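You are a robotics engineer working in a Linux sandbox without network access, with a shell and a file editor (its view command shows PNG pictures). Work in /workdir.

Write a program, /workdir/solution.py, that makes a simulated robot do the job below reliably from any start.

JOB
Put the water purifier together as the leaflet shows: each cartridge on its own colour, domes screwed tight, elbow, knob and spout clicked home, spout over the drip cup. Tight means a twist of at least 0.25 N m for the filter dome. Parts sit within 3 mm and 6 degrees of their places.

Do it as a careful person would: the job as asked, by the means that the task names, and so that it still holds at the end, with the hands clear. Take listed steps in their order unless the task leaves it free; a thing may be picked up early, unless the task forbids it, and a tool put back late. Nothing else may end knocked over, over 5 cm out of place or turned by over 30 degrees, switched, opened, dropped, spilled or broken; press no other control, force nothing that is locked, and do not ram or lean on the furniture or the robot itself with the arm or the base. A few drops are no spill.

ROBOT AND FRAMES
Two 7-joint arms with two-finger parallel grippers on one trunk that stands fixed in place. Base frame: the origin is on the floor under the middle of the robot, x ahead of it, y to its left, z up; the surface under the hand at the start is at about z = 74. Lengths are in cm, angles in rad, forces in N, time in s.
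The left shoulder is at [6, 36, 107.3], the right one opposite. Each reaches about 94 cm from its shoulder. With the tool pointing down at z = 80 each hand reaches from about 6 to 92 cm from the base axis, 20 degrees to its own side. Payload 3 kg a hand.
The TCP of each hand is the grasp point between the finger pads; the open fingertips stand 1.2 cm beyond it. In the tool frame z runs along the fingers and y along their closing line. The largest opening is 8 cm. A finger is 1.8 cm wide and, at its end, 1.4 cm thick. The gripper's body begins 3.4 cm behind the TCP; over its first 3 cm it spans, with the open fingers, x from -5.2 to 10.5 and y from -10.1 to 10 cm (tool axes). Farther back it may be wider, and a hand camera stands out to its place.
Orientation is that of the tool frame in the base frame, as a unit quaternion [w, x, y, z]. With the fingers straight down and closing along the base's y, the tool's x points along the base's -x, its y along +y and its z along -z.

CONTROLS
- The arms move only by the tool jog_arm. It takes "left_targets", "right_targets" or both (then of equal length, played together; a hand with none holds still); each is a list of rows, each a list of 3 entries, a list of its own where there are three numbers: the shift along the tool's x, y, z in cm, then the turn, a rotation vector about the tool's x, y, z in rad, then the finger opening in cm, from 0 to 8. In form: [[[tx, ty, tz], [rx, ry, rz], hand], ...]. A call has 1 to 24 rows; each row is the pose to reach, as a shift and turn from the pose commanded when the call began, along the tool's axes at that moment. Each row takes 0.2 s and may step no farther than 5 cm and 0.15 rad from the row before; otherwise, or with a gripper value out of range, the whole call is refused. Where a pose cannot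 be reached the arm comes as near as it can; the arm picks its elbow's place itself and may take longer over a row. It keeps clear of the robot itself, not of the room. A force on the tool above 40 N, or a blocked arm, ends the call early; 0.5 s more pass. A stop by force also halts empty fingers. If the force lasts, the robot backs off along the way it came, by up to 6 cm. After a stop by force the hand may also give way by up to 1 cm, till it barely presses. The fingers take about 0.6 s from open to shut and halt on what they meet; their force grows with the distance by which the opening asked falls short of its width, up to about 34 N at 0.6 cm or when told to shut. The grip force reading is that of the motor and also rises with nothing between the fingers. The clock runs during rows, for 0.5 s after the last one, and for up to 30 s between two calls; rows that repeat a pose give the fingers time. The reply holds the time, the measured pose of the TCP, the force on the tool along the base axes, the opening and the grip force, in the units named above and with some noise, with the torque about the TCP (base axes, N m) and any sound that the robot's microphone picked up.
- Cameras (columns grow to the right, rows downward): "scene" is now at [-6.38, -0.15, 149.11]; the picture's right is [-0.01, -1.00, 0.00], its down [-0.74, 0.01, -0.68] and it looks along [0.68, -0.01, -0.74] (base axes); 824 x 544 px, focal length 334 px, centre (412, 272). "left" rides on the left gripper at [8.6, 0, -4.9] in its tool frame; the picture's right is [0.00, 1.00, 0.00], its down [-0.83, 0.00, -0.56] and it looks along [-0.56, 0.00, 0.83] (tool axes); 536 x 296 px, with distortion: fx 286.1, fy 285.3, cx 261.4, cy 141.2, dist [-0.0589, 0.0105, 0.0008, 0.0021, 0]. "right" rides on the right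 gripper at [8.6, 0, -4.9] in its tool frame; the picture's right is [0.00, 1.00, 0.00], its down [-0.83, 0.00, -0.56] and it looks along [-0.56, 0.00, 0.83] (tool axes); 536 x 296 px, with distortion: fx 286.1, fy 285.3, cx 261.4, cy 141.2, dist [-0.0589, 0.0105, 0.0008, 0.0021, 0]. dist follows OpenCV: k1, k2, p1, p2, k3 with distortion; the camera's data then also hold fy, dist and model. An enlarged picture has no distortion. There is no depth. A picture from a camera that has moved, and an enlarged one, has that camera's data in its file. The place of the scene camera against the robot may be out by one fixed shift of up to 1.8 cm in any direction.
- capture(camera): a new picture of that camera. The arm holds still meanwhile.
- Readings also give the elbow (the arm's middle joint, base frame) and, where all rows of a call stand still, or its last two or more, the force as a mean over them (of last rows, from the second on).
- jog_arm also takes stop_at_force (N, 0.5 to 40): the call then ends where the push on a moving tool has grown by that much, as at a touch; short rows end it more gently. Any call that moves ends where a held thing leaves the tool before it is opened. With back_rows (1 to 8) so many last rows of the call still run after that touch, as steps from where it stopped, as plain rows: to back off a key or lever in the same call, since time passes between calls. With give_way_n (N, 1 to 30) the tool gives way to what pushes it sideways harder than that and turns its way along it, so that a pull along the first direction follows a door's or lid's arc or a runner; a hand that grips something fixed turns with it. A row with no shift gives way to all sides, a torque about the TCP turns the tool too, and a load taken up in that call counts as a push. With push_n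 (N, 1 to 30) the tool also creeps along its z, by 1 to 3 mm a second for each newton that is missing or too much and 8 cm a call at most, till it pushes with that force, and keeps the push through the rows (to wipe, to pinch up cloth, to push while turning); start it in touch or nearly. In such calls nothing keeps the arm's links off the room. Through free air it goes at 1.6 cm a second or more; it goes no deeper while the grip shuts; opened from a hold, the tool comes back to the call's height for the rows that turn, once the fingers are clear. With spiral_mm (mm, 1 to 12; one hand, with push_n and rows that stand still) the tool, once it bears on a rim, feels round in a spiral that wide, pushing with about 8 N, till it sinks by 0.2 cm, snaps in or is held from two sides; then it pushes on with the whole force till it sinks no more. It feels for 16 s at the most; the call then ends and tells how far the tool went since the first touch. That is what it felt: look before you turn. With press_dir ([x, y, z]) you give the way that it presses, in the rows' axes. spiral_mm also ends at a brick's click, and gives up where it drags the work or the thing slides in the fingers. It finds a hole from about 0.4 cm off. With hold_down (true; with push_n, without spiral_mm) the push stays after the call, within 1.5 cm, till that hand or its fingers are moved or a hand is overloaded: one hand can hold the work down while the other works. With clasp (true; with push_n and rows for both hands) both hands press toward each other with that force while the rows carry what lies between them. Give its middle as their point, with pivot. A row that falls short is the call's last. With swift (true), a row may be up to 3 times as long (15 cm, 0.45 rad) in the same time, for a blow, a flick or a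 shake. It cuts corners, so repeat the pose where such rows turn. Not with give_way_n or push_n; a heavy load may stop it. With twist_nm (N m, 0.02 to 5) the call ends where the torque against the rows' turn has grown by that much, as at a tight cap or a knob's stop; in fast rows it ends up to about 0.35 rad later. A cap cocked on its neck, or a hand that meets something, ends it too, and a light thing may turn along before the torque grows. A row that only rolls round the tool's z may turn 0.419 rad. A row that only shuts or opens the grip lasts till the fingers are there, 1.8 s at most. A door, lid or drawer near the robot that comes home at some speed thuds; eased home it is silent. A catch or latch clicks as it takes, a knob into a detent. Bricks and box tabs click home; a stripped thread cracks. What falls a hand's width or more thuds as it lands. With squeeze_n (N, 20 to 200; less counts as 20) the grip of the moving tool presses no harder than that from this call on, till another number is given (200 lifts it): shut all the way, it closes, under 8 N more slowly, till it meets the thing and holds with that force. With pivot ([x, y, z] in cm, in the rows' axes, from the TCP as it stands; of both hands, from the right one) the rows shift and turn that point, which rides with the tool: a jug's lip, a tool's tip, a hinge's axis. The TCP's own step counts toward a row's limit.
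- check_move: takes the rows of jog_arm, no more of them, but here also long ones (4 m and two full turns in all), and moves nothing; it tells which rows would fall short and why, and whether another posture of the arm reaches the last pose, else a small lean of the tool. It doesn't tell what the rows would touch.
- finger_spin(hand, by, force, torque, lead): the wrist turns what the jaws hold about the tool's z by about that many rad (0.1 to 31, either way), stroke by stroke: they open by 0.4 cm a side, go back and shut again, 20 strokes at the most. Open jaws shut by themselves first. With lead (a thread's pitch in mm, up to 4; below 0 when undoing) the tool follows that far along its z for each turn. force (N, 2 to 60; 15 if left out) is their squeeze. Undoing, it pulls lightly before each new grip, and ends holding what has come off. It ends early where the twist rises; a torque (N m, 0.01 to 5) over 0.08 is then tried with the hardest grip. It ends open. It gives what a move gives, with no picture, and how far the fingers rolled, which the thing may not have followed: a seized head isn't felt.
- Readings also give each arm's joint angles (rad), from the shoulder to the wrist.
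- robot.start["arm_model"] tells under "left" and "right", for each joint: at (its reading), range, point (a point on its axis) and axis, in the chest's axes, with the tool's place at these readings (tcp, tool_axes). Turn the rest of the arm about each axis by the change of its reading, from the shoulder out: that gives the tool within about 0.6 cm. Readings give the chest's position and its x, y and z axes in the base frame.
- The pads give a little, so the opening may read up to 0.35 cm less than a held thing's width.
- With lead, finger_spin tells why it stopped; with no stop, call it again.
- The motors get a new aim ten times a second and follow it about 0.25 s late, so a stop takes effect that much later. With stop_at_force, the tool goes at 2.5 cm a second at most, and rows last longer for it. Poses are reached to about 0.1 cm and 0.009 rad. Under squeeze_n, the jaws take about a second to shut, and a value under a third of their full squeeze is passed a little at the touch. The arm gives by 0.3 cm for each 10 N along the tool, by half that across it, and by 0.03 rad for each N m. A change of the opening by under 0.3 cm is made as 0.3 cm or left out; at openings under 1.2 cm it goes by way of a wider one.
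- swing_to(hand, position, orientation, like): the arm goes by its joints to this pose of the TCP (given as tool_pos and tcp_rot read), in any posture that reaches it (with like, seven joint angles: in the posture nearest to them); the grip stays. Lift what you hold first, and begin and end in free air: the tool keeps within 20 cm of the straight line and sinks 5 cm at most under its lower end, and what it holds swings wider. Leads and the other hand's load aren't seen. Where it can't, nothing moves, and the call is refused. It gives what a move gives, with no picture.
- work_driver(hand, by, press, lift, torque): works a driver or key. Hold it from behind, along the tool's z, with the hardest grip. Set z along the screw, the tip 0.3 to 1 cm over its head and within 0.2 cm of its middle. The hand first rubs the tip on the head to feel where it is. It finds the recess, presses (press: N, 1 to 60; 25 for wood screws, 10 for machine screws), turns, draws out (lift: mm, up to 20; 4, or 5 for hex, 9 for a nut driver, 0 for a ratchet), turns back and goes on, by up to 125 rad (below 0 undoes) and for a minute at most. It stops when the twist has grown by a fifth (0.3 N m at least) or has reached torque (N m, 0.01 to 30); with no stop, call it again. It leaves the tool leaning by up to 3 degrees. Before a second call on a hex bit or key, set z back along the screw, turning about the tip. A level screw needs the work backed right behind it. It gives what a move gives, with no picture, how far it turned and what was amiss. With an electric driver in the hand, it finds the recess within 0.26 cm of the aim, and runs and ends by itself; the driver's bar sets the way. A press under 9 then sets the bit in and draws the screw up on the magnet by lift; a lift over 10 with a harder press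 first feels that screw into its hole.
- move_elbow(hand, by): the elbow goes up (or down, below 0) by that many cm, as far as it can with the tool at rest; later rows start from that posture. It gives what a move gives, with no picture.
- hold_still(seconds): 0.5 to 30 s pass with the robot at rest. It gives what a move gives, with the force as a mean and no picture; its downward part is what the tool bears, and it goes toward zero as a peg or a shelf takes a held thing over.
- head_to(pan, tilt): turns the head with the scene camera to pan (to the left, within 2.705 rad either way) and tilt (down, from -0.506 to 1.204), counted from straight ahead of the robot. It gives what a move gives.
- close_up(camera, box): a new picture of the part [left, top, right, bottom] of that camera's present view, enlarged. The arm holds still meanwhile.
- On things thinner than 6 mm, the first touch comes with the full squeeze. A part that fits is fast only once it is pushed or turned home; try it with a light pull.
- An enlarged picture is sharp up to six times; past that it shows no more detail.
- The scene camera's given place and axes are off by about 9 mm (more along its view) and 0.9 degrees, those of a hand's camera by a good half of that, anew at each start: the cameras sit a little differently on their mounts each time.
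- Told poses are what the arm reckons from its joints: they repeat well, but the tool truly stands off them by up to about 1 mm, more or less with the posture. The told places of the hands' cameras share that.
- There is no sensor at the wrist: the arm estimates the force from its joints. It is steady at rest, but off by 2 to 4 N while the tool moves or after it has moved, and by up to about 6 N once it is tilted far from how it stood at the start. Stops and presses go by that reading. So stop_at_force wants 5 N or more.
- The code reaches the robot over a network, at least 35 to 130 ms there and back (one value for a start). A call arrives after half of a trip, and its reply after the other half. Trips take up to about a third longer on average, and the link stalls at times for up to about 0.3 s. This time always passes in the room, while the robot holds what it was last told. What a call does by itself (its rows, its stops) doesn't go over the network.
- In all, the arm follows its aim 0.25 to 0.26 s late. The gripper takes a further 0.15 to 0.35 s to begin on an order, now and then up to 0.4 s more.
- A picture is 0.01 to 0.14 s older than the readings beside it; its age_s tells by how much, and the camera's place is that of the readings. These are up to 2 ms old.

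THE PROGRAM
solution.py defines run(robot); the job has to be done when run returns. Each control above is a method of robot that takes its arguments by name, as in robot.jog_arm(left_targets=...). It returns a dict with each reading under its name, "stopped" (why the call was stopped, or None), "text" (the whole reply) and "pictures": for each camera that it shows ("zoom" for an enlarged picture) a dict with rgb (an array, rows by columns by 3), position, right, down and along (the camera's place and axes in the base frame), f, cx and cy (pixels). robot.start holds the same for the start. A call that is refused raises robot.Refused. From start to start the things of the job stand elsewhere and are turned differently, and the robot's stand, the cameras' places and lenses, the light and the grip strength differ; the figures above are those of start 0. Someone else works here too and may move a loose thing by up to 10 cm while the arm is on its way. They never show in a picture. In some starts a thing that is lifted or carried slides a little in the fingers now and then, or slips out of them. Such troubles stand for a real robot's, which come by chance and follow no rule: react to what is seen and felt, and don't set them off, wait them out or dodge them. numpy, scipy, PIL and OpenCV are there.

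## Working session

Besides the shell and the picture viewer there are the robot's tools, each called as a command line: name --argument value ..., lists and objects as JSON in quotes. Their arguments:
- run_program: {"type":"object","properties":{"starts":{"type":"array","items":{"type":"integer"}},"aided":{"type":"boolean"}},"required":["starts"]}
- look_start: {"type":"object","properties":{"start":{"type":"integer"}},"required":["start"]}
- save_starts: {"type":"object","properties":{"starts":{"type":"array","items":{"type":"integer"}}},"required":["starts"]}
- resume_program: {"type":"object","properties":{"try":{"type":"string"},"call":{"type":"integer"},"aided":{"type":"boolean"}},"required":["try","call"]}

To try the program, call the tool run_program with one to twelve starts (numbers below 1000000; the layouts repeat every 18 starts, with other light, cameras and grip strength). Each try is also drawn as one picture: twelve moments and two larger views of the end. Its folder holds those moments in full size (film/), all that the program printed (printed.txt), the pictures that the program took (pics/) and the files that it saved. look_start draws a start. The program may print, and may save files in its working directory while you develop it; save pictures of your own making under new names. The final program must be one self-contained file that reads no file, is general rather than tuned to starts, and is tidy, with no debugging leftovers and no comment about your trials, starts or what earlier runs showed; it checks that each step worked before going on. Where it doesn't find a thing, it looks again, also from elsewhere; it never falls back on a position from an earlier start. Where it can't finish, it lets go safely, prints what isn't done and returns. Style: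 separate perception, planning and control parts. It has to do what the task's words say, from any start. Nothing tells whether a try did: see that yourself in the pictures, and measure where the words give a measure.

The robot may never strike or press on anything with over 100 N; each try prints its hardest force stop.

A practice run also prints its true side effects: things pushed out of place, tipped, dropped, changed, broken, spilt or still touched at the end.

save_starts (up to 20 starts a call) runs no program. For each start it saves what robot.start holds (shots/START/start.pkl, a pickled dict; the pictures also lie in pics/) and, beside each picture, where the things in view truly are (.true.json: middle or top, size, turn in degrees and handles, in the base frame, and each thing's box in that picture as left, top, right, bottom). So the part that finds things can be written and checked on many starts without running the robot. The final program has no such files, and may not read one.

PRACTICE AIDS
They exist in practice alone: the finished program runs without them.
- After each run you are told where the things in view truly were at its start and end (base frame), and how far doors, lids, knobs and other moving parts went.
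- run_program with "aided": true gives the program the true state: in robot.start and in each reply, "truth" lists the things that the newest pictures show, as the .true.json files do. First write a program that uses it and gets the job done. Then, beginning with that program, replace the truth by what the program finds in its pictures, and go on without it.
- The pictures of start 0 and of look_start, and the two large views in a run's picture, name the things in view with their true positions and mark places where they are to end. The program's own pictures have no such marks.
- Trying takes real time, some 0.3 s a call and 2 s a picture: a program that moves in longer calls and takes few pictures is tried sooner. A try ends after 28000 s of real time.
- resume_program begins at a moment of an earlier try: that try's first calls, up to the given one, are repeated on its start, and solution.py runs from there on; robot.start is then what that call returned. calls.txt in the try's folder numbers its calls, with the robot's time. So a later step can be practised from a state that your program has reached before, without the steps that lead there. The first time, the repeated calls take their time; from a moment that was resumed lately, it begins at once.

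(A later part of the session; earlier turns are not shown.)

```bash
cd /workdir && cat src/g_world.py
```

```text
# ======================================================================================
# Perception: what is known of the table and the things on it
# ======================================================================================

SURE, LIKELY = 0.5, 0.28      # scores of a match


class Thing:
    """A part or a fixture at its pose."""

    def __init__(self, kind, frame, score=1.0):
        self.kind, self.pose, self.score = kind, frame, score
        self.home = None           # once it is fitted: its pose on the base

    @property
    def solids(self):
        return carried(self.pose, self.kind.shape.solids)

    @property
    def centre(self):
        return apply(self.pose, self.kind.shape.centre)


def flat_grid(low, high, step, z=0.0):
    x, y = np.meshgrid(*(np.arange(low[i], high[i] + 1e-6, step) for i in (0, 1)), indexing="ij")
    return np.stack([x, y, np.full_like(x, z)], -1)


class World:
    def __init__(self):
        self.things = []
        self.table, self.table_bounds = pose((0, 0, TABLE_Z)), np.array([(20.0, -85.0), (115.0, 70.0)])
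        self.walls, self.clutter = [], []
        self.paint = {}            # the colour round each neck
        self.mirages = []          # matches that a closer look did not bear out
        self.doubt = 4.0           # how far off all of this may be

    def all_of(self, *kinds):
        return [thing for thing in self.things if thing.kind in kinds]

    def the(self, kind):
        return next(iter(self.all_of(kind)), None)

    @property
    def parts(self):
        return self.all_of(*KIT)

    def missing(self):
        """The kinds of the kit, as often as a part of that kind is still to be found."""
        return [kind for index, kind in enumerate(KIT) if KIT[:index + 1].count(kind) > len(self.all_of(kind))]

    def discard(self, part):
        self.things.remove(part)
        self.mirages.append(part)

    def solids(self, *without):
        return [solid for thing in self.things if thing not in without for solid in thing.solids]

    def obstacles(self, *without):
        """All that the robot has to keep clear of, but the table top."""
        return self.solids(*without) + self.walls + self.clutter

    def tall_obstacles(self):
        return self.walls + self.clutter + [solid for leaflet in self.all_of(LEAFLET) for solid in leaflet.solids]

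    def table_top(self, height=0.0):
        return cuboid((self.table_bounds[0, 0] - 3, -200, -30), (200, 200, height), self.table)

    def slab(self, *without):
        """The table with the room that parts may take up on it."""
        return self.table_top(self.ceiling(*without) - TABLE_Z)

    def ceiling(self, *without):
        """The height of the tallest part."""
        tops = [apply(thing.pose, thing.kind.shape.hull)[:, 2].max() for thing in self.parts if thing not in without]
        return max(tops + [TABLE_Z + DOME_HEIGHT])

    def holes(self):
        return [(thing, thing.pose @ hole) for kind, holes in ((BOARD, BOARD_HOLES), (BLOCK, BLOCK_HOLES))
                for thing in self.all_of(kind) for hole in holes]

    def table_points(self, step, margin=0.0):
        grid = flat_grid(self.table_bounds[0] + margin, self.table_bounds[1] - margin, step)
        return apply(self.table, grid.reshape(-1, 3))

    def top_points(self, step):
        """Points on the fixtures' tops and just round them."""
        tops = [apply(thing.pose, flat_grid(low - 1.2, high + 1.2, step, high[2]).reshape(-1, 3))
                for thing in self.all_of(BASE, BOARD, BLOCK) for low, high in thing.kind.shape.boxes]
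        return np.vstack(tops + [np.zeros((0, 3))])

    def heights_near(self, part):
        """The heights of the tops that the part may rest on."""
        heights = {TABLE_Z}
        for thing in self.all_of(BASE, BOARD, BLOCK):
            place = apply(inverse(thing.pose), part.centre)[:2]
            heights |= {thing.pose[2, 3] + high[2] for low, high in thing.kind.shape.boxes
                        if np.all(place > low[:2] - 1.5) and np.all(place < high[:2] + 1.5)}
        return heights

    def overlap(self, kind, frames, *without):
        """How deep the inside of a part at these poses reaches into the known things."""
        inside = [solid.frame[:3, 3] for solid in kind.shape.solids if solid.frame[2, 3] > 0]
        points = apply(frames, kind.shape.hull if kind is RING else np.array(inside))
        others = [thing for thing in self.things if thing not in without and (thing.kind is not RING or kind is CUP)]
        depths = [-distances(solid, points).min(-1) for thing in others for solid in thing.solids]
        return np.max(depths + [np.zeros(frames.shape[:-2])], 0)


def colour_mask(view, colour, reach):
    """At half size, how much the picture has of the colour within so many pixels. Metal shows by its edges."""
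    if COLOURS[colour] == "metal":
        return view.edge_map(reach).max(0)[1::2, 1::2] / np.float32(255)
    return cv2.dilate(likeness(view, view.tones[1::2, 1::2], colour), np.ones((int(reach / 2) + 1,) * 2, np.uint8))


def rough_guesses(kind, rests, view, spots, step, count=20000):
    """The rest poses on the spots at which the view has most of the kind's colours."""
    shape, scale = kind.shape, view.scale_at(spots.mean(0))
    probes = shape.skin[spread_over(14, len(shape.skin))]
    colours, which = np.unique(probes[:, 3].astype(int), return_inverse=True)
    masks = np.stack([colour_mask(view, colour, 0.8 * step * scale) for colour in colours])
    masks = np.maximum(masks, 0.5 * SHEEN[colours, None, None])
    amount = cv2.blur(masks.max(0) - masks.min(), (int(0.75 * shape.size * scale) + 1,) * 2)
    found = []
    for rest in rests:
        row, column, _ = view.cells(*view.project(spots + apply(rest, shape.centre)))
        near = spots[amount[row // 2 - 1, column // 2 - 1] > 0.05]
        for frame in kind.headings(rest, min(0.25, 1.4 * step / shape.size)) @ rest:
            row, column, seen = view.cells(*view.project(near[:, None] + apply(frame, probes[:, :3])))
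            values = np.where(seen, masks[which, row // 2 - 1, column // 2 - 1], 0.4).mean(1) * (seen.mean(1) > 0.3)
            found.append((values[values > 0.5], near[values > 0.5], frame))
    values, places = (np.concatenate([entry[i] for entry in found]) for i in (0, 1))
    turns = np.repeat(np.arange(len(found)), [len(entry[0]) for entry in found])
    patches = np.floor(places / (4 * step)) @ (1e6, 1e3, 1)
    order = np.lexsort((-values - 0.02 * RANDOM.random(len(values)), patches))
    rank = np.arange(len(order)) - np.searchsorted(patches[order], patches[order])
    best = order[np.argsort((rank + 3) / values[order] ** 4)[:count]]
    return pose(places[best]) @ np.array([entry[2] for entry in found])[turns[best]]


def fixture_spread(kind):
    step = 0.08 * kind.shape.size
    return np.array([0.6 * step, 0.6 * step, 0.03, 0, 0, 0.07])


def find_fixture(world, kind, view):
    """Looks for the base, the leaflet or a piece of wood, and enters it."""
    view.cover(claimed=[solid for thing in world.things if thing.kind not in KIT for solid in thing.solids])
    spots, base = world.table_points(max(0.08 * kind.shape.size, 0.6)), world.the(BASE)
    if base is not None:
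        spots = spots[norm(spots - base.centre) < 45]
    guesses = rough_guesses(kind, kind.rests, view, spots, 0.08 * kind.shape.size)
    if kind is LEAFLET:
        guesses = guesses[guesses[:, 0, 2] < -0.5]
    if len(guesses):
        match = best_fit(kind.shape, guesses, [view], fixture_spread(kind), count=6)
        log_match("fixture", kind, match, [view])  # DEV
        if match.score > 0.22:
            world.things.append(Thing(kind, match.pose))
    return world.the(kind)


def find_table(world, view):
    """Fits the table's outline. Walls are taken to stand along its edges, but for the front one."""
    grid = flat_grid((5, -110), (135, 90), 0.5, TABLE_Z).reshape(-1, 3)
    tones, seen = view.cover(claimed=world.solids()).tones_at(grid)
    worth = np.where(seen, likeness(view, tones, COLOURS.index("table")) - 0.4, -0.02)

    def outline(heading):
        places = grid[:, :2] @ turn(heading * EZ)[:2, :2]
        bounds, total = np.array([(45.0, -15.0), (75.0, 25.0)]), 0
        for axis in (0, 1, 0, 1):
            within = (places[:, 1 - axis] > bounds[0, 1 - axis]) & (places[:, 1 - axis] < bounds[1, 1 - axis])
            sums = np.cumsum(np.bincount(((places[within, axis] + 200) * 4).astype(int), worth[within], 1600))
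            last = np.argmax(sums - np.minimum.accumulate(sums))
            first = np.argmin(sums[:last + 1])
            bounds[:, axis], total = np.array([first + 1, last + 1]) / 4 - 200, sums[last] - sums[first]
        return total, heading, bounds

    heading = max(outline(heading)[:2] for heading in np.arange(-0.6, 0.6, 0.04))[1]
    _, heading, bounds = max((outline(heading + change) for change in np.arange(-0.04, 0.04, 0.004)), key=lambda o: o[0])
    world.table, world.table_bounds = pose((0, 0, TABLE_Z)) @ spin(heading), bounds
    (_, right), (back, left) = bounds
    world.walls = [cuboid((-100, right - 30, -30), (back + 30, right, 150), world.table),
                   cuboid((back, right - 30, -30), (back + 30, left + 100, 150), world.table)]


def resting_fit(kind, guesses, views, count=4):
    """The best match near the rest poses; the part is taken to lean on something only if that fits much better."""
    sway = min(0.2, 0.6 / kind.shape.size)
    flat = best_fit(kind.shape, guesses, views, (0.3, 0.3, 0.02, 0.1 * sway, 0.1 * sway, 0.12), count)
    if flat.score < 0.2:
        return flat
    leaning = best_fit(kind.shape, flat.pose[None], views, (0.25, 0.25, 0.2, sway, sway, 0.1))
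    return leaning if leaning.score > 1.12 * flat.score else flat


def find_parts(world, view, fallen=False):
    """Looks for the parts that are missing, the clearest first, and enters them."""
    step, base = 0.5, world.the(BASE)
    spots = np.vstack([world.table_points(step, -1.0), world.top_points(step)])
    spots = spots[(norm(spots - base.centre) < 70) & (np.abs(view.project(spots)[0] - (view.width / 2, view.height / 2))
                                                      < (0.6 * view.width, 0.7 * view.height)).all(1)]
    if not len(spots):
        return
    guesses = {}
    for least in (SURE, (SURE + LIKELY) / 2, LIKELY):
        for kind in world.missing():
            view.cover(world.solids(*world.parts) + world.walls,
                       [solid for part in world.parts if part.kind is not RING for solid in part.solids])
            if kind not in guesses:
                frames = [rough_guesses(kind, kind.rests if fallen else kind.usual_rests, view, spots, step)]
                frames += [hole @ kind.headings(tilted(90), 0.12) for _, hole in world.holes() * kind.plug]
                frames = np.concatenate(frames)
                values = scores(kind.shape, frames, [view], 0.4)[0] if len(frames) else np.zeros(0)
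                guesses[kind] = frames[np.argsort(-values)[:1500]]
            frames = guesses[kind][world.overlap(kind, guesses[kind]) < 0.3]
            for other in world.all_of(kind) + [mirage for mirage in world.mirages if mirage.kind is kind]:
                frames = frames[norm(apply(frames, kind.shape.centre) - other.centre) > 2.0]
            if len(frames):
                match = resting_fit(kind, frames, [view], 6)
                log_match("find", kind, match, [view])  # DEV
                if match.score > least and match.share > 0.4 and world.overlap(kind, match.pose) < 0.5:
                    world.things.append(Thing(kind, match.pose, match.score))


def local_fit(world, thing, views):
    """The best match for a part near where it is thought to be, however it rests."""
    kind, shape = thing.kind, thing.kind.shape
    sway = min(0.25, 0.7 / shape.size)
    free = best_fit(shape, thing.pose[None], views, (0.3, 0.3, 0.25, sway, sway, sway))
    shifts = flat_grid((-1.2, -1.2), (1.2, 1.2), 0.4).reshape(-1, 3)
    turned = np.concatenate([kind.headings(rest, min(0.25, 0.7 / shape.size)) @ rest for rest in kind.rests])
    guesses = [pose(np.array([*thing.centre[:2], height]) + shifts)[:, None] @ turned
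               for height in world.heights_near(thing)]
    guesses += [(hole @ kind.headings(tilted(90), 0.08))[None] for _, hole in world.holes() * kind.plug
                if norm(hole[:3, 3] - thing.pose[:3, 3]) < 3]
    rested = resting_fit(kind, np.concatenate([each.reshape(-1, 4, 4) for each in guesses]), views)
    return free if free.score > 1.1 * rested.score else rested


def held_fit(shape, frame, view):
    """The match of a part between the pads, which let it shift along them and turn about their closing line."""
    spread = np.array([0.12, 0.04, 0.12, 0.015, 0.04, 0.015])
    near = judged(shape, refine(shape, frame, [view], spread), [view])
    far = best_fit(shape, frame[None], [view], spread * (3, 1.5, 3, 2, 3, 2))
    return far if far.score > 1.15 * near.score else near


def find_clutter(world, view):
    """Wraps in boxes what else lies on the table."""
    step = 1.0
    grid = flat_grid(world.table_bounds[0] + 2, world.table_bounds[1] + (-2, 30), step)
    tones, seen = view.cover(claimed=world.solids()).tones_at(apply(world.table, grid))
    foreign = (seen & (likeness(view, tones, COLOURS.index("table")) < 0.3)).astype(np.uint8)
    foreign = cv2.morphologyEx(cv2.morphologyEx(foreign, cv2.MORPH_CLOSE, np.ones((3, 3), np.uint8)),
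                               cv2.MORPH_OPEN, np.ones((6, 6), np.uint8))
    count, labels = cv2.connectedComponents(foreign)
    world.clutter = []
    for label in range(1, count):
        points = grid[labels == label]
        height = 5.0 if len(points) * step ** 2 < 1000 else 28.0
        for front in np.arange(points[:, 0].min(), points[:, 0].max(), 10):
            strip = points[(points[:, 0] >= front) & (points[:, 0] <= front + 10)]
            world.clutter.append(cuboid(strip.min(0) - (1, 1, 0), strip.max(0) + (0, 0, height), world.table))
```

```bash
cd /workdir && cat src/h_plan.py
```

```text
# ======================================================================================
# Planning: grips, regrips, viewpoints and ways through the air
# ======================================================================================

FAR = 6.0                  # a gap beyond which nothing matters
HEADROOM = 3.5             # kept over the tallest part, and from the walls, between two jobs
STEEPEST = np.radians(68)  # how far a hand may lean
PARKED = np.array([0.0, -0.9, 0.0, 1.9, 0.0, 1.1, -0.8])
MAST = cylinder(8.0, 0, 165, pose((-10, 0, 0)))
FINGERS = 2 * len(FINGER_BALLS)

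# A visit of a hand to a part: the part's pose, the tool's pose, and the posture there.
Visit = namedtuple("Visit", "hand grip part tool posture cost")
# A place for a part: its pose when it is let go, its pose after that, what it sits in, and how deep.
Berth = namedtuple("Berth", "release rest seat depth cost")
# What a hand holds, and that part's pose in the tool's frame.
Load = namedtuple("Load", "thing grip frame")


class Setback(Exception):
    """A step did not go as planned."""


def gaps(centres, radii, solids):
    """How far each ball is from the nearest of the solids."""
    nearest = np.full(centres.shape[:-1], FAR + np.max(radii))
    if nearest.size:
        flat = centres.reshape(-1, 3)
        low, high = flat.min(0), flat.max(0)
        for solid in solids:
            extent = np.abs(solid.frame[:3, :3]) @ solid.half + solid.radius + FAR / 2 + np.max(radii)
            if np.all(solid.frame[:3, 3] + extent > low) and np.all(solid.frame[:3, 3] - extent < high):
                nearest = np.minimum(nearest, distances(solid, centres))
    return np.minimum(nearest - radii, FAR)


def raised(frames, heights):
    return pose(np.multiply.outer(heights, EZ)) @ frames


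def backed(tools, lengths):
    return tools @ pose(np.multiply.outer(-np.asarray(lengths), EZ))


def effort(postures, others):
    return norm((postures - others) * JOINT_WEIGHTS)


def other_hand(hand):
    return HANDS[1 - HANDS.index(hand)]


def paced(frames, stride, twist=0.125):
    """Evenly spaced poses along a way, none farther from the one before than the stride and the twist."""
    errors = pose_errors(frames[1:], frames[:-1])
    marks = np.r_[0, np.cumsum(np.maximum(100 * norm(errors[:, :3]) / stride, norm(errors[:, 3:]) / twist) + 1e-6)]
    places = np.interp(np.linspace(0, marks[-1], int(marks[-1]) + 2)[1:], marks, np.arange(len(frames)))
    legs = np.minimum(places.astype(int), len(frames) - 2)
    return np.array([blend(frames[leg], frames[leg + 1], [place - leg])[0] for leg, place in zip(legs, places)])


class Planner:
    """Chooses where the hands go. It reads the world and the robot's state, and moves nothing."""

    def __init__(self, world, state):
        self.world, self.state, self.arms = world, state, state.arms
        self.failed = []           # poses of the tool at which a visit went wrong

    # ---- Clearance ----

    def swept_balls(self, hand):
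        """The balls round the open gripper and what it holds, in the tool's frame."""
        load, balls = self.state.loads[hand], gripper_balls(8.0)
        if load is None:
            return np.vstack([balls, gripper_balls(0.0)[:FINGERS]])
        hull = apply(load.frame, load.thing.kind.shape.hull)
        return np.vstack([gripper_balls(load.grip.width), np.column_stack([hull, np.zeros(len(hull))])])

    def held_things(self):
        return [load.thing for load in self.state.loads.values() if load]

    def robot_solids(self, hand, other_posture):
        return [MAST] + self.arms[other_hand(hand)].body(other_posture, 8.0)

    def arm_gap(self, hand, postures, obstacles, other_posture=PARKED):
        """The arm's least gap to the obstacles and to the rest of the robot, less what it must keep."""
        arm = self.arms[hand]
        centres, radii = arm.ball_centres(postures), arm.balls[:, 3] + np.where(arm.links < 5, 2.5, 1.2)
        moving, outer = arm.links > 0, arm.links > 2
        solids = obstacles + [self.world.table_top()] + self.robot_solids(hand, other_posture)
        return np.minimum(gaps(centres[..., moving, :], radii[moving], solids).min(-1),
                          gaps(centres[..., outer, :], radii[outer], arm.column).min(-1))

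    def air_gap(self, hand, postures):
        """How much room the arm, its hand and its load have to spare above the parts."""
        world, balls, other = self.world, self.swept_balls(hand), self.state.posture(other_hand(hand))
        fixed = world.tall_obstacles()
        centres = apply(self.arms[hand].tool(postures), balls[:, :3])
        solids = fixed + [world.slab(*self.held_things())] + self.robot_solids(hand, other) + self.arms[hand].column
        return np.minimum(gaps(centres, balls[:, 3], solids).min(-1) - 2.0,
                          self.arm_gap(hand, postures, fixed + [world.slab(*self.held_things())], other)) - world.doubt

    def aloft(self, tools, balls):
        """The tool's poses raised over the parts, and then drawn away from the walls."""
        lowest = (apply(tools, balls[..., :3])[..., 2] - balls[..., 3]).min(-1)
        above = raised(tools, np.maximum(self.world.ceiling(*self.held_things()) + HEADROOM - lowest, 0))
        wall_gap = gaps(apply(above, balls[..., :3]), balls[..., 3], self.world.tall_obstacles()).min(-1)
        away = np.multiply.outer(np.maximum(HEADROOM - wall_gap, 0), self.world.table[:3, :3] @ (-1, 1, 0))
        return above, pose(away) @ above

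    def way_down(self, hand, visit):
        """The poses from the air down to a visit."""
        start = visit.tool if self.state.loads[hand] else backed(visit.tool, visit.grip.back)
        above, entry = self.aloft(start, self.swept_balls(hand))
        return np.array([entry, above, start, visit.tool])

    def can_follow(self, hand, way, posture, *without):
        postures, arrives = self.arms[hand].follow(paced(way, 4.0), posture)
        return bool(arrives and self.arms[hand].freedom(postures).min() > 0.05
                    and self.arm_gap(hand, postures, self.world.obstacles(*without)).min() > -0.3)

    # ---- Visits ----

    def hand_costs(self, thing, parts, tools, grips):
        """What it costs that the open hand comes down to the tool's poses; endless where it would touch something."""
        kind, balls = thing.kind, gripper_balls(np.array([grip.opening for grip in grips]))
        starts = backed(tools, [grip.back for grip in grips])
        ways = np.concatenate([tools[None], raised(starts, np.array([[0.6], [2.0], [4.5], [8.0]]))])
        centres, radii = apply(ways, balls[..., :3]), balls[0, :, 3]
        gap = gaps(centres, radii, self.world.solids(thing) + self.world.clutter).min(0)
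        wall_gap = gaps(centres[::4], radii, self.world.walls).min((0, 2)) - 0.3
        finger_gap, hand_gap = gap[:, :FINGERS].min(1) + kind.slack, np.minimum(gap[:, FINGERS:].min(1), wall_gap)
        own_gap = gaps(apply(inverse(parts) @ ways, balls[..., :3]), radii, kind.shape.solids).min((0, 2))
        costs = 1.5 * ramp(finger_gap, 0.8, 0.1) + 1.5 * ramp(hand_gap, 2.5, 0.5)
        return np.where((finger_gap > 0.1) & (hand_gap > 0.5) & ((own_gap > 0.1) | (kind is RING)), costs, np.inf)

    def arm_costs(self, hand, thing, parts, tools, grips):
        """For each swivel and pose of the tool a posture and its cost, which is endless if it cannot be had."""
        arm, hull = self.arms[hand], thing.kind.shape.hull
        postures, arrives = arm.postures_for(tools)
        costs, good = np.full(arrives.shape, np.inf), np.nonzero(arrives & (arm.freedom(postures) > 0.08))
        if len(good[0]):
            tools, parts = tools[good[1]], parts[good[1]]
            lift = np.maximum(self.world.ceiling(thing) + HEADROOM - apply(parts, hull)[..., 2].min(1), 0)
            way, rises = arm.follow(raised(tools, np.outer([0, 0.33, 0.67, 1], lift)), postures[good])
            starts = backed(tools, np.array([grip.back for grip in grips])[good[1]])
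            rises &= arm.solve(starts, postures[good], 5)[1]
            gap, freedom = self.arm_gap(hand, way[::3], self.world.obstacles(thing)).min(0), arm.freedom(way).min(0)
            jumpy = effort(way[1:], way[:-1]).max(0)
            cost = 0.35 * effort(way[0], EASY_POSTURE) + ramp(gap, 3, 0) + 1.5 * ramp(freedom, 0.4, 0.08) + 0.6 * jumpy
            costs[good] = np.where(rises & (gap > 0) & (freedom > 0.08) & (jumpy < 1.0), cost, np.inf)
        return postures, costs

    def visits(self, thing, frames, grips, hands=HANDS, every=1):
        """For each pose of the part, the visits that can be made to it with the grips."""
        parts = frames[:, None] @ thing.kind.symmetries[::every]
        tools = parts[:, :, None] @ np.array([grip.frame for grip in grips])
        balls = gripper_balls(np.array([grip.opening for grip in grips]))
        floor_gap = (np.einsum("fsgk,gbk->fsgb", tools[..., 2, :3], balls[..., :3]) - balls[..., 3]
                     + tools[..., 2, 3:] - TABLE_Z)
        node, spun, which = np.nonzero((-tools[..., 2, 2] > np.cos(STEEPEST)) & (floor_gap[..., FINGERS:].min(-1) > 0.5)
                                       & (floor_gap.min(-1) + thing.kind.slack > 0.05))
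        found = [[] for _ in frames]
        for start in range(0, len(node), 400):
            some = np.s_[start:start + 400]
            rows = [node[some], parts[node[some], spun[some]], tools[node[some], spun[some], which[some]], which[some]]
            costs = self.hand_costs(thing, rows[1], rows[2], [grips[index] for index in rows[3]])
            nodes, poses, places, indices, costs = (row[np.isfinite(costs)] for row in (*rows, costs))
            costs = costs + 1.2 * (1 + places[:, 2, 2]) + 1.5 * np.abs(places[:, 2, 1])
            for failure in self.failed:
                costs += 2.0 * (norm(pose_errors(places, failure) * (30, 30, 30, 1, 1, 1)) < 0.7)
            for hand in hands if len(nodes) else ():
                postures, more = self.arm_costs(hand, thing, poses, places, [grips[index] for index in indices])
                for row in np.nonzero(np.isfinite(more.min(0)))[0]:
                    swivel, chosen = more[:, row].argmin(), grips[indices[row]]
                    found[nodes[row]].append(Visit(hand, chosen, poses[row], places[row], postures[swivel, row],
                                                   costs[row] + more[swivel, row] + chosen.cost))
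        return found

    # ---- Where to put a part down on its way ----

    def free_spots(self, thing, count=4):
        """Roomy places on the table within easy reach, well apart from each other."""
        world, size = self.world, thing.kind.shape.size
        spots = world.table_points(2.0, 4 + min(size, 4))
        room = np.min([distances(solid, spots + EZ) for solid in world.obstacles(thing)], 0)
        tall = np.min([distances(solid, spots + 7 * EZ) for solid in world.obstacles(thing)], 0)
        reach = np.min([norm(spots[:, :2] - arm.shoulder[:2]) for arm in self.arms.values()], 0)
        worth = (np.minimum(room, size + 4) + 0.5 * np.minimum(tall, 14) - 0.2 * np.maximum(np.abs(reach - 55) - 10, 0)
                 - 0.04 * norm(spots - thing.centre) - 0.06 * norm(spots - world.the(BASE).centre))
        worth[room < min(size, 3.0) + 1.5] = -np.inf
        chosen = []
        while len(chosen) < count and np.isfinite(worth.max()):
            chosen.append(spots[worth.argmax()])
            worth[norm(spots - chosen[-1]) < 14] = -np.inf
        return chosen

    def berths(self, thing, every_rest):
        """Places where the part can wait for a new grip: upright ones, or in every way that it can rest."""
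        kind, world, berths = thing.kind, self.world, []
        rests = [(rest, rest) for rest in kind.rests if every_rest != (rest[2, 2] > 0.999)] + kind.flops * every_rest
        for rank, spot in enumerate(self.free_spots(thing)):
            for release, rest in rests:
                for frame in pose(spot) @ kind.headings(rest, np.pi / 4):
                    hull = apply(frame @ rest, kind.shape.hull)
                    if gaps(hull, 0.0, world.obstacles(thing)).min() > 1.5:
                        berths.append(Berth(frame @ release, frame @ rest, None, 0.0, 0.15 * rank + 0.5 * every_rest))
        for holder, hole in world.holes() if kind.plug and not every_rest else ():
            if gaps(hole[:3, 3] + EZ, 0.0, world.solids(thing, holder)) > 2.6:
                for frame in hole @ spin(np.arange(18) * np.pi / 9):
                    if gaps(apply(frame, kind.shape.hull), 0.0, world.obstacles(thing, holder)).min() > 0.6:
                        berths.append(Berth(frame, frame, holder, 1.2, 0.5))
        return berths

    # ---- Transfers ----

    def cheapest(self, visits, grips):
        """The least cost of the visits, for each hand and grip."""
        table, index = np.full((len(HANDS), len(grips)), np.inf), {id(grip): at for at, grip in enumerate(grips)}
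        for visit in visits:
            cell = HANDS.index(visit.hand), index[id(visit.grip)]
            table[cell] = min(table[cell], visit.cost)
        return table

    def best_pair(self, picks, places):
        """The pick that goes best with one of the places."""
        def total(pick):
            fitting = [place for place in places if place.hand == pick.hand and place.grip is pick.grip]
            onward = min((place.cost + 0.3 * effort(place.posture, pick.posture) for place in fitting), default=np.inf)
            there = effort(pick.posture, self.state.posture(pick.hand))
            return pick.cost + onward + 0.25 * there + 0.5 * (pick.hand != self.state.busy_hand)
        return min(((total(pick), pick) for pick in picks), key=lambda pair: pair[0], default=(np.inf, None))

    def transfer(self, thing, goal, patience=2):
        """The next pick and berth on the cheapest way to the goal, with the cost of the whole way."""
        grips, extra = thing.kind.grips, 3.0
        picks = self.visits(thing, thing.pose[None], grips)[0]
        ends = self.visits(thing, goal.release[None], [grip for grip in grips if grip.final])[0]
        (cost, pick), berth = self.best_pair(picks, ends), goal
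        berths, places, takes = [], [], []
        for every_rest in (False, True)[:patience]:
            if cost < 9 + 6 * every_rest or not picks or not ends:
                break
            more = self.berths(thing, every_rest)
            if not more:
                continue
            arriving = self.visits(thing, np.array([each.release for each in more]), grips, every=2)
            berths, places = berths + more, places + arriving
            takes += [found if np.allclose(each.rest, each.release) else self.visits(thing, each.rest[None], grips, every=2)[0]
                      for each, found in zip(more, arriving)]
            put, take = (np.array([self.cheapest(found, grips) for found in each]) for each in (places, takes))
            put += np.array([each.cost + extra for each in berths])[:, None, None]
            onward = self.cheapest(ends, grips)
            for _ in range(3):
                to_go = (take + onward).min((1, 2))
                onward = np.minimum(onward, (put + to_go[:, None, None]).min(0))
            totals = (self.cheapest(picks, grips) + put).min((1, 2)) + to_go
            for index in np.argsort(totals)[:6]:
                first, visit = self.best_pair(picks, places[index])
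                total = first + berths[index].cost + extra + to_go[index]
                if total < cost:
                    cost, pick, berth = total, visit, berths[index]
        return cost, pick, berth

    def placing(self, hand, berths):
        """The best visit by which the hand can leave its load at one of the berths, and that berth."""
        load = self.state.loads[hand]
        found = self.visits(load.thing, np.array([berth.release for berth in berths]),
                            [load.grip._replace(frame=inverse(load.frame))], [hand])
        choices = [(visit.cost + berth.cost + 0.3 * effort(visit.posture, self.state.posture(hand)), visit, berth)
                   for berth, visits in zip(berths, found) for visit in visits]
        return min(choices, key=lambda choice: choice[0], default=(0, None, None))[1:]

    # ---- Viewpoints ----

    def viewpoint(self, hand, points, distance, earlier=(), then=None, seen_thing=None, apart=0.6):
        """A posture from which the hand's camera sees the points, from another side than the earlier views."""
        arm, world, target, now = self.arms[hand], self.world, points.mean(0), self.state.posture(hand)
        turns = (spin(np.arange(12) * np.pi / 6)[:, None] @ spin(np.radians([0, -20, 20, 40]), EY) @ DOWN).reshape(-1, 4, 4)
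        turns = np.concatenate([turns, pose(axes=arm.tool(np.array([now, now if then is None else then]))[:, :3, :3])])
        offsets = [(0, 0, 1), (-0.45, 0, 1), (0.45, 0, 1), (0, -0.25, 1)][:4 if norm(points - target).max() < 8 else 1]
        rays = ((turns @ CAMERA_MOUNT)[:, None, :3, :3] @ unit(offsets)[..., None]).reshape(-1, 3)
        turns, balls = np.repeat(turns, len(offsets), 0), self.swept_balls(hand)
        tools = pose(target - apply(turns, CAMERA_MOUNT[:3, 3])) @ turns
        lowest = (apply(tools, balls[:, :3])[..., 2] - balls[:, 3]).min(1)
        far = np.maximum(distance, (world.ceiling() + HEADROOM + world.doubt - lowest) / np.maximum(-rays[:, 2], 0.3))
        tools, eyes = pose(-far[:, None] * rays) @ tools, target - far[:, None] * rays
        lines = points + np.linspace(0.04, 0.7, 16)[:, None, None, None] * (eyes[:, None] - points)
        hidden = (gaps(lines, 0.0, world.obstacles(seen_thing)).min(0) < -0.1).mean(1)
        costs = 4 * hidden + 0.06 * (far - distance) + 2 * np.abs(-rays[:, 2] - 0.86) + 5 * (-rays[:, 2] < 0.55)
        for view in earlier:
            costs += 6 * ramp(angle_between(rays, target - view.eye), apart, 0)
        postures, arrives = (np.concatenate([first[None], rest]) for first, rest in
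                             zip(arm.solve(tools, np.tile(now, (len(tools), 1))), arm.postures_for(tools)))
        costs = costs + 0.5 * effort(postures, now) + 0.2 * effort(postures, EASY_POSTURE)
        costs += 0.08 * max(norm(target[:2] - arm.shoulder[:2]) - 65, 0)
        if then is not None:
            costs += 0.4 * effort(postures, then)
        costs[~arrives | (arm.freedom(postures) < 0.15)] = np.inf
        order = np.argsort(costs.ravel())[:np.isfinite(costs).sum()]
        candidates = postures.reshape(-1, 7)[order]
        clear = self.air_gap(hand, candidates) > 0.5 if len(order) else np.zeros(0, bool)
        return (costs.ravel()[order][clear][0], candidates[clear][0]) if clear.any() else (np.inf, None)

    # ---- Ways through the air ----

    def route(self, hand, goal):
        """Close-set postures that lead to the goal above the parts and clear of the walls."""
        arm, start = self.arms[hand], self.state.posture(hand)
        ends, middle = np.array([start, goal]), np.array([52, arm.shoulder[1] * 0.4, 0])
        need, best = min(0.0, self.air_gap(hand, ends).min() - 0.2), (-np.inf, None)
        tools, detours = arm.tool(ends), [[]]
        for up, inward in ((5, 0.1), (10, 0.3), (18, 0.6), (28, 1.0)):
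            shifts = (middle - tools[:, :3, 3]) * (inward, inward, 0) + up * EZ
            eased = arm.follow(pose(np.multiply.outer([0.33, 0.67, 1], shifts)) @ tools, ends)[0][-1]
            detours += [[eased.mean(0)], list(eased)]
        detours += [[eased[0], via, eased[1]] for via in (EASY_POSTURE - (0, 0.4, 0, 0, 0, 0, 0), PARKED)] + [[PARKED]]
        for detour in detours:
            corners = [start, *detour, goal]
            postures = np.vstack([start] + [np.linspace(a, b, int(np.abs(b - a).max() / 0.06) + 2)[1:]
                                            for a, b in zip(corners, corners[1:])])
            gap = self.air_gap(hand, postures).min()
            if gap >= need:
                return postures
            best = max(best, (gap, postures), key=lambda pair: pair[0])
        if best[0] < need - 1.0:
            raise Setback("no clear way through the air")
        return best[1]

    def glide(self, hand, route):
        """Poses that lead the tool along the route, straight if possible; None if the arm would not follow well."""
        arm = self.arms[hand]
        curved, need = arm.tool(route), min(0.0, self.air_gap(hand, route).min() - 0.2)
        straight = pose(np.linspace(curved[0, :3, 3], curved[-1, :3, 3], len(route)), curved[:, :3, :3])
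        for way in (straight, curved):
            tools = paced(way, 4.0)
            postures, arrives = arm.follow(tools, route[0])
            steps = np.abs(np.diff(np.vstack([route[0], postures]), axis=0)).max()
            if (arrives and steps < 0.3 and arm.freedom(postures).min() > min(0.05, arm.freedom(route[0]))
                    and np.abs(postures[-1] - route[-1]).max() < 0.9 and self.air_gap(hand, postures).min() >= need):
                return tools
        return None
```

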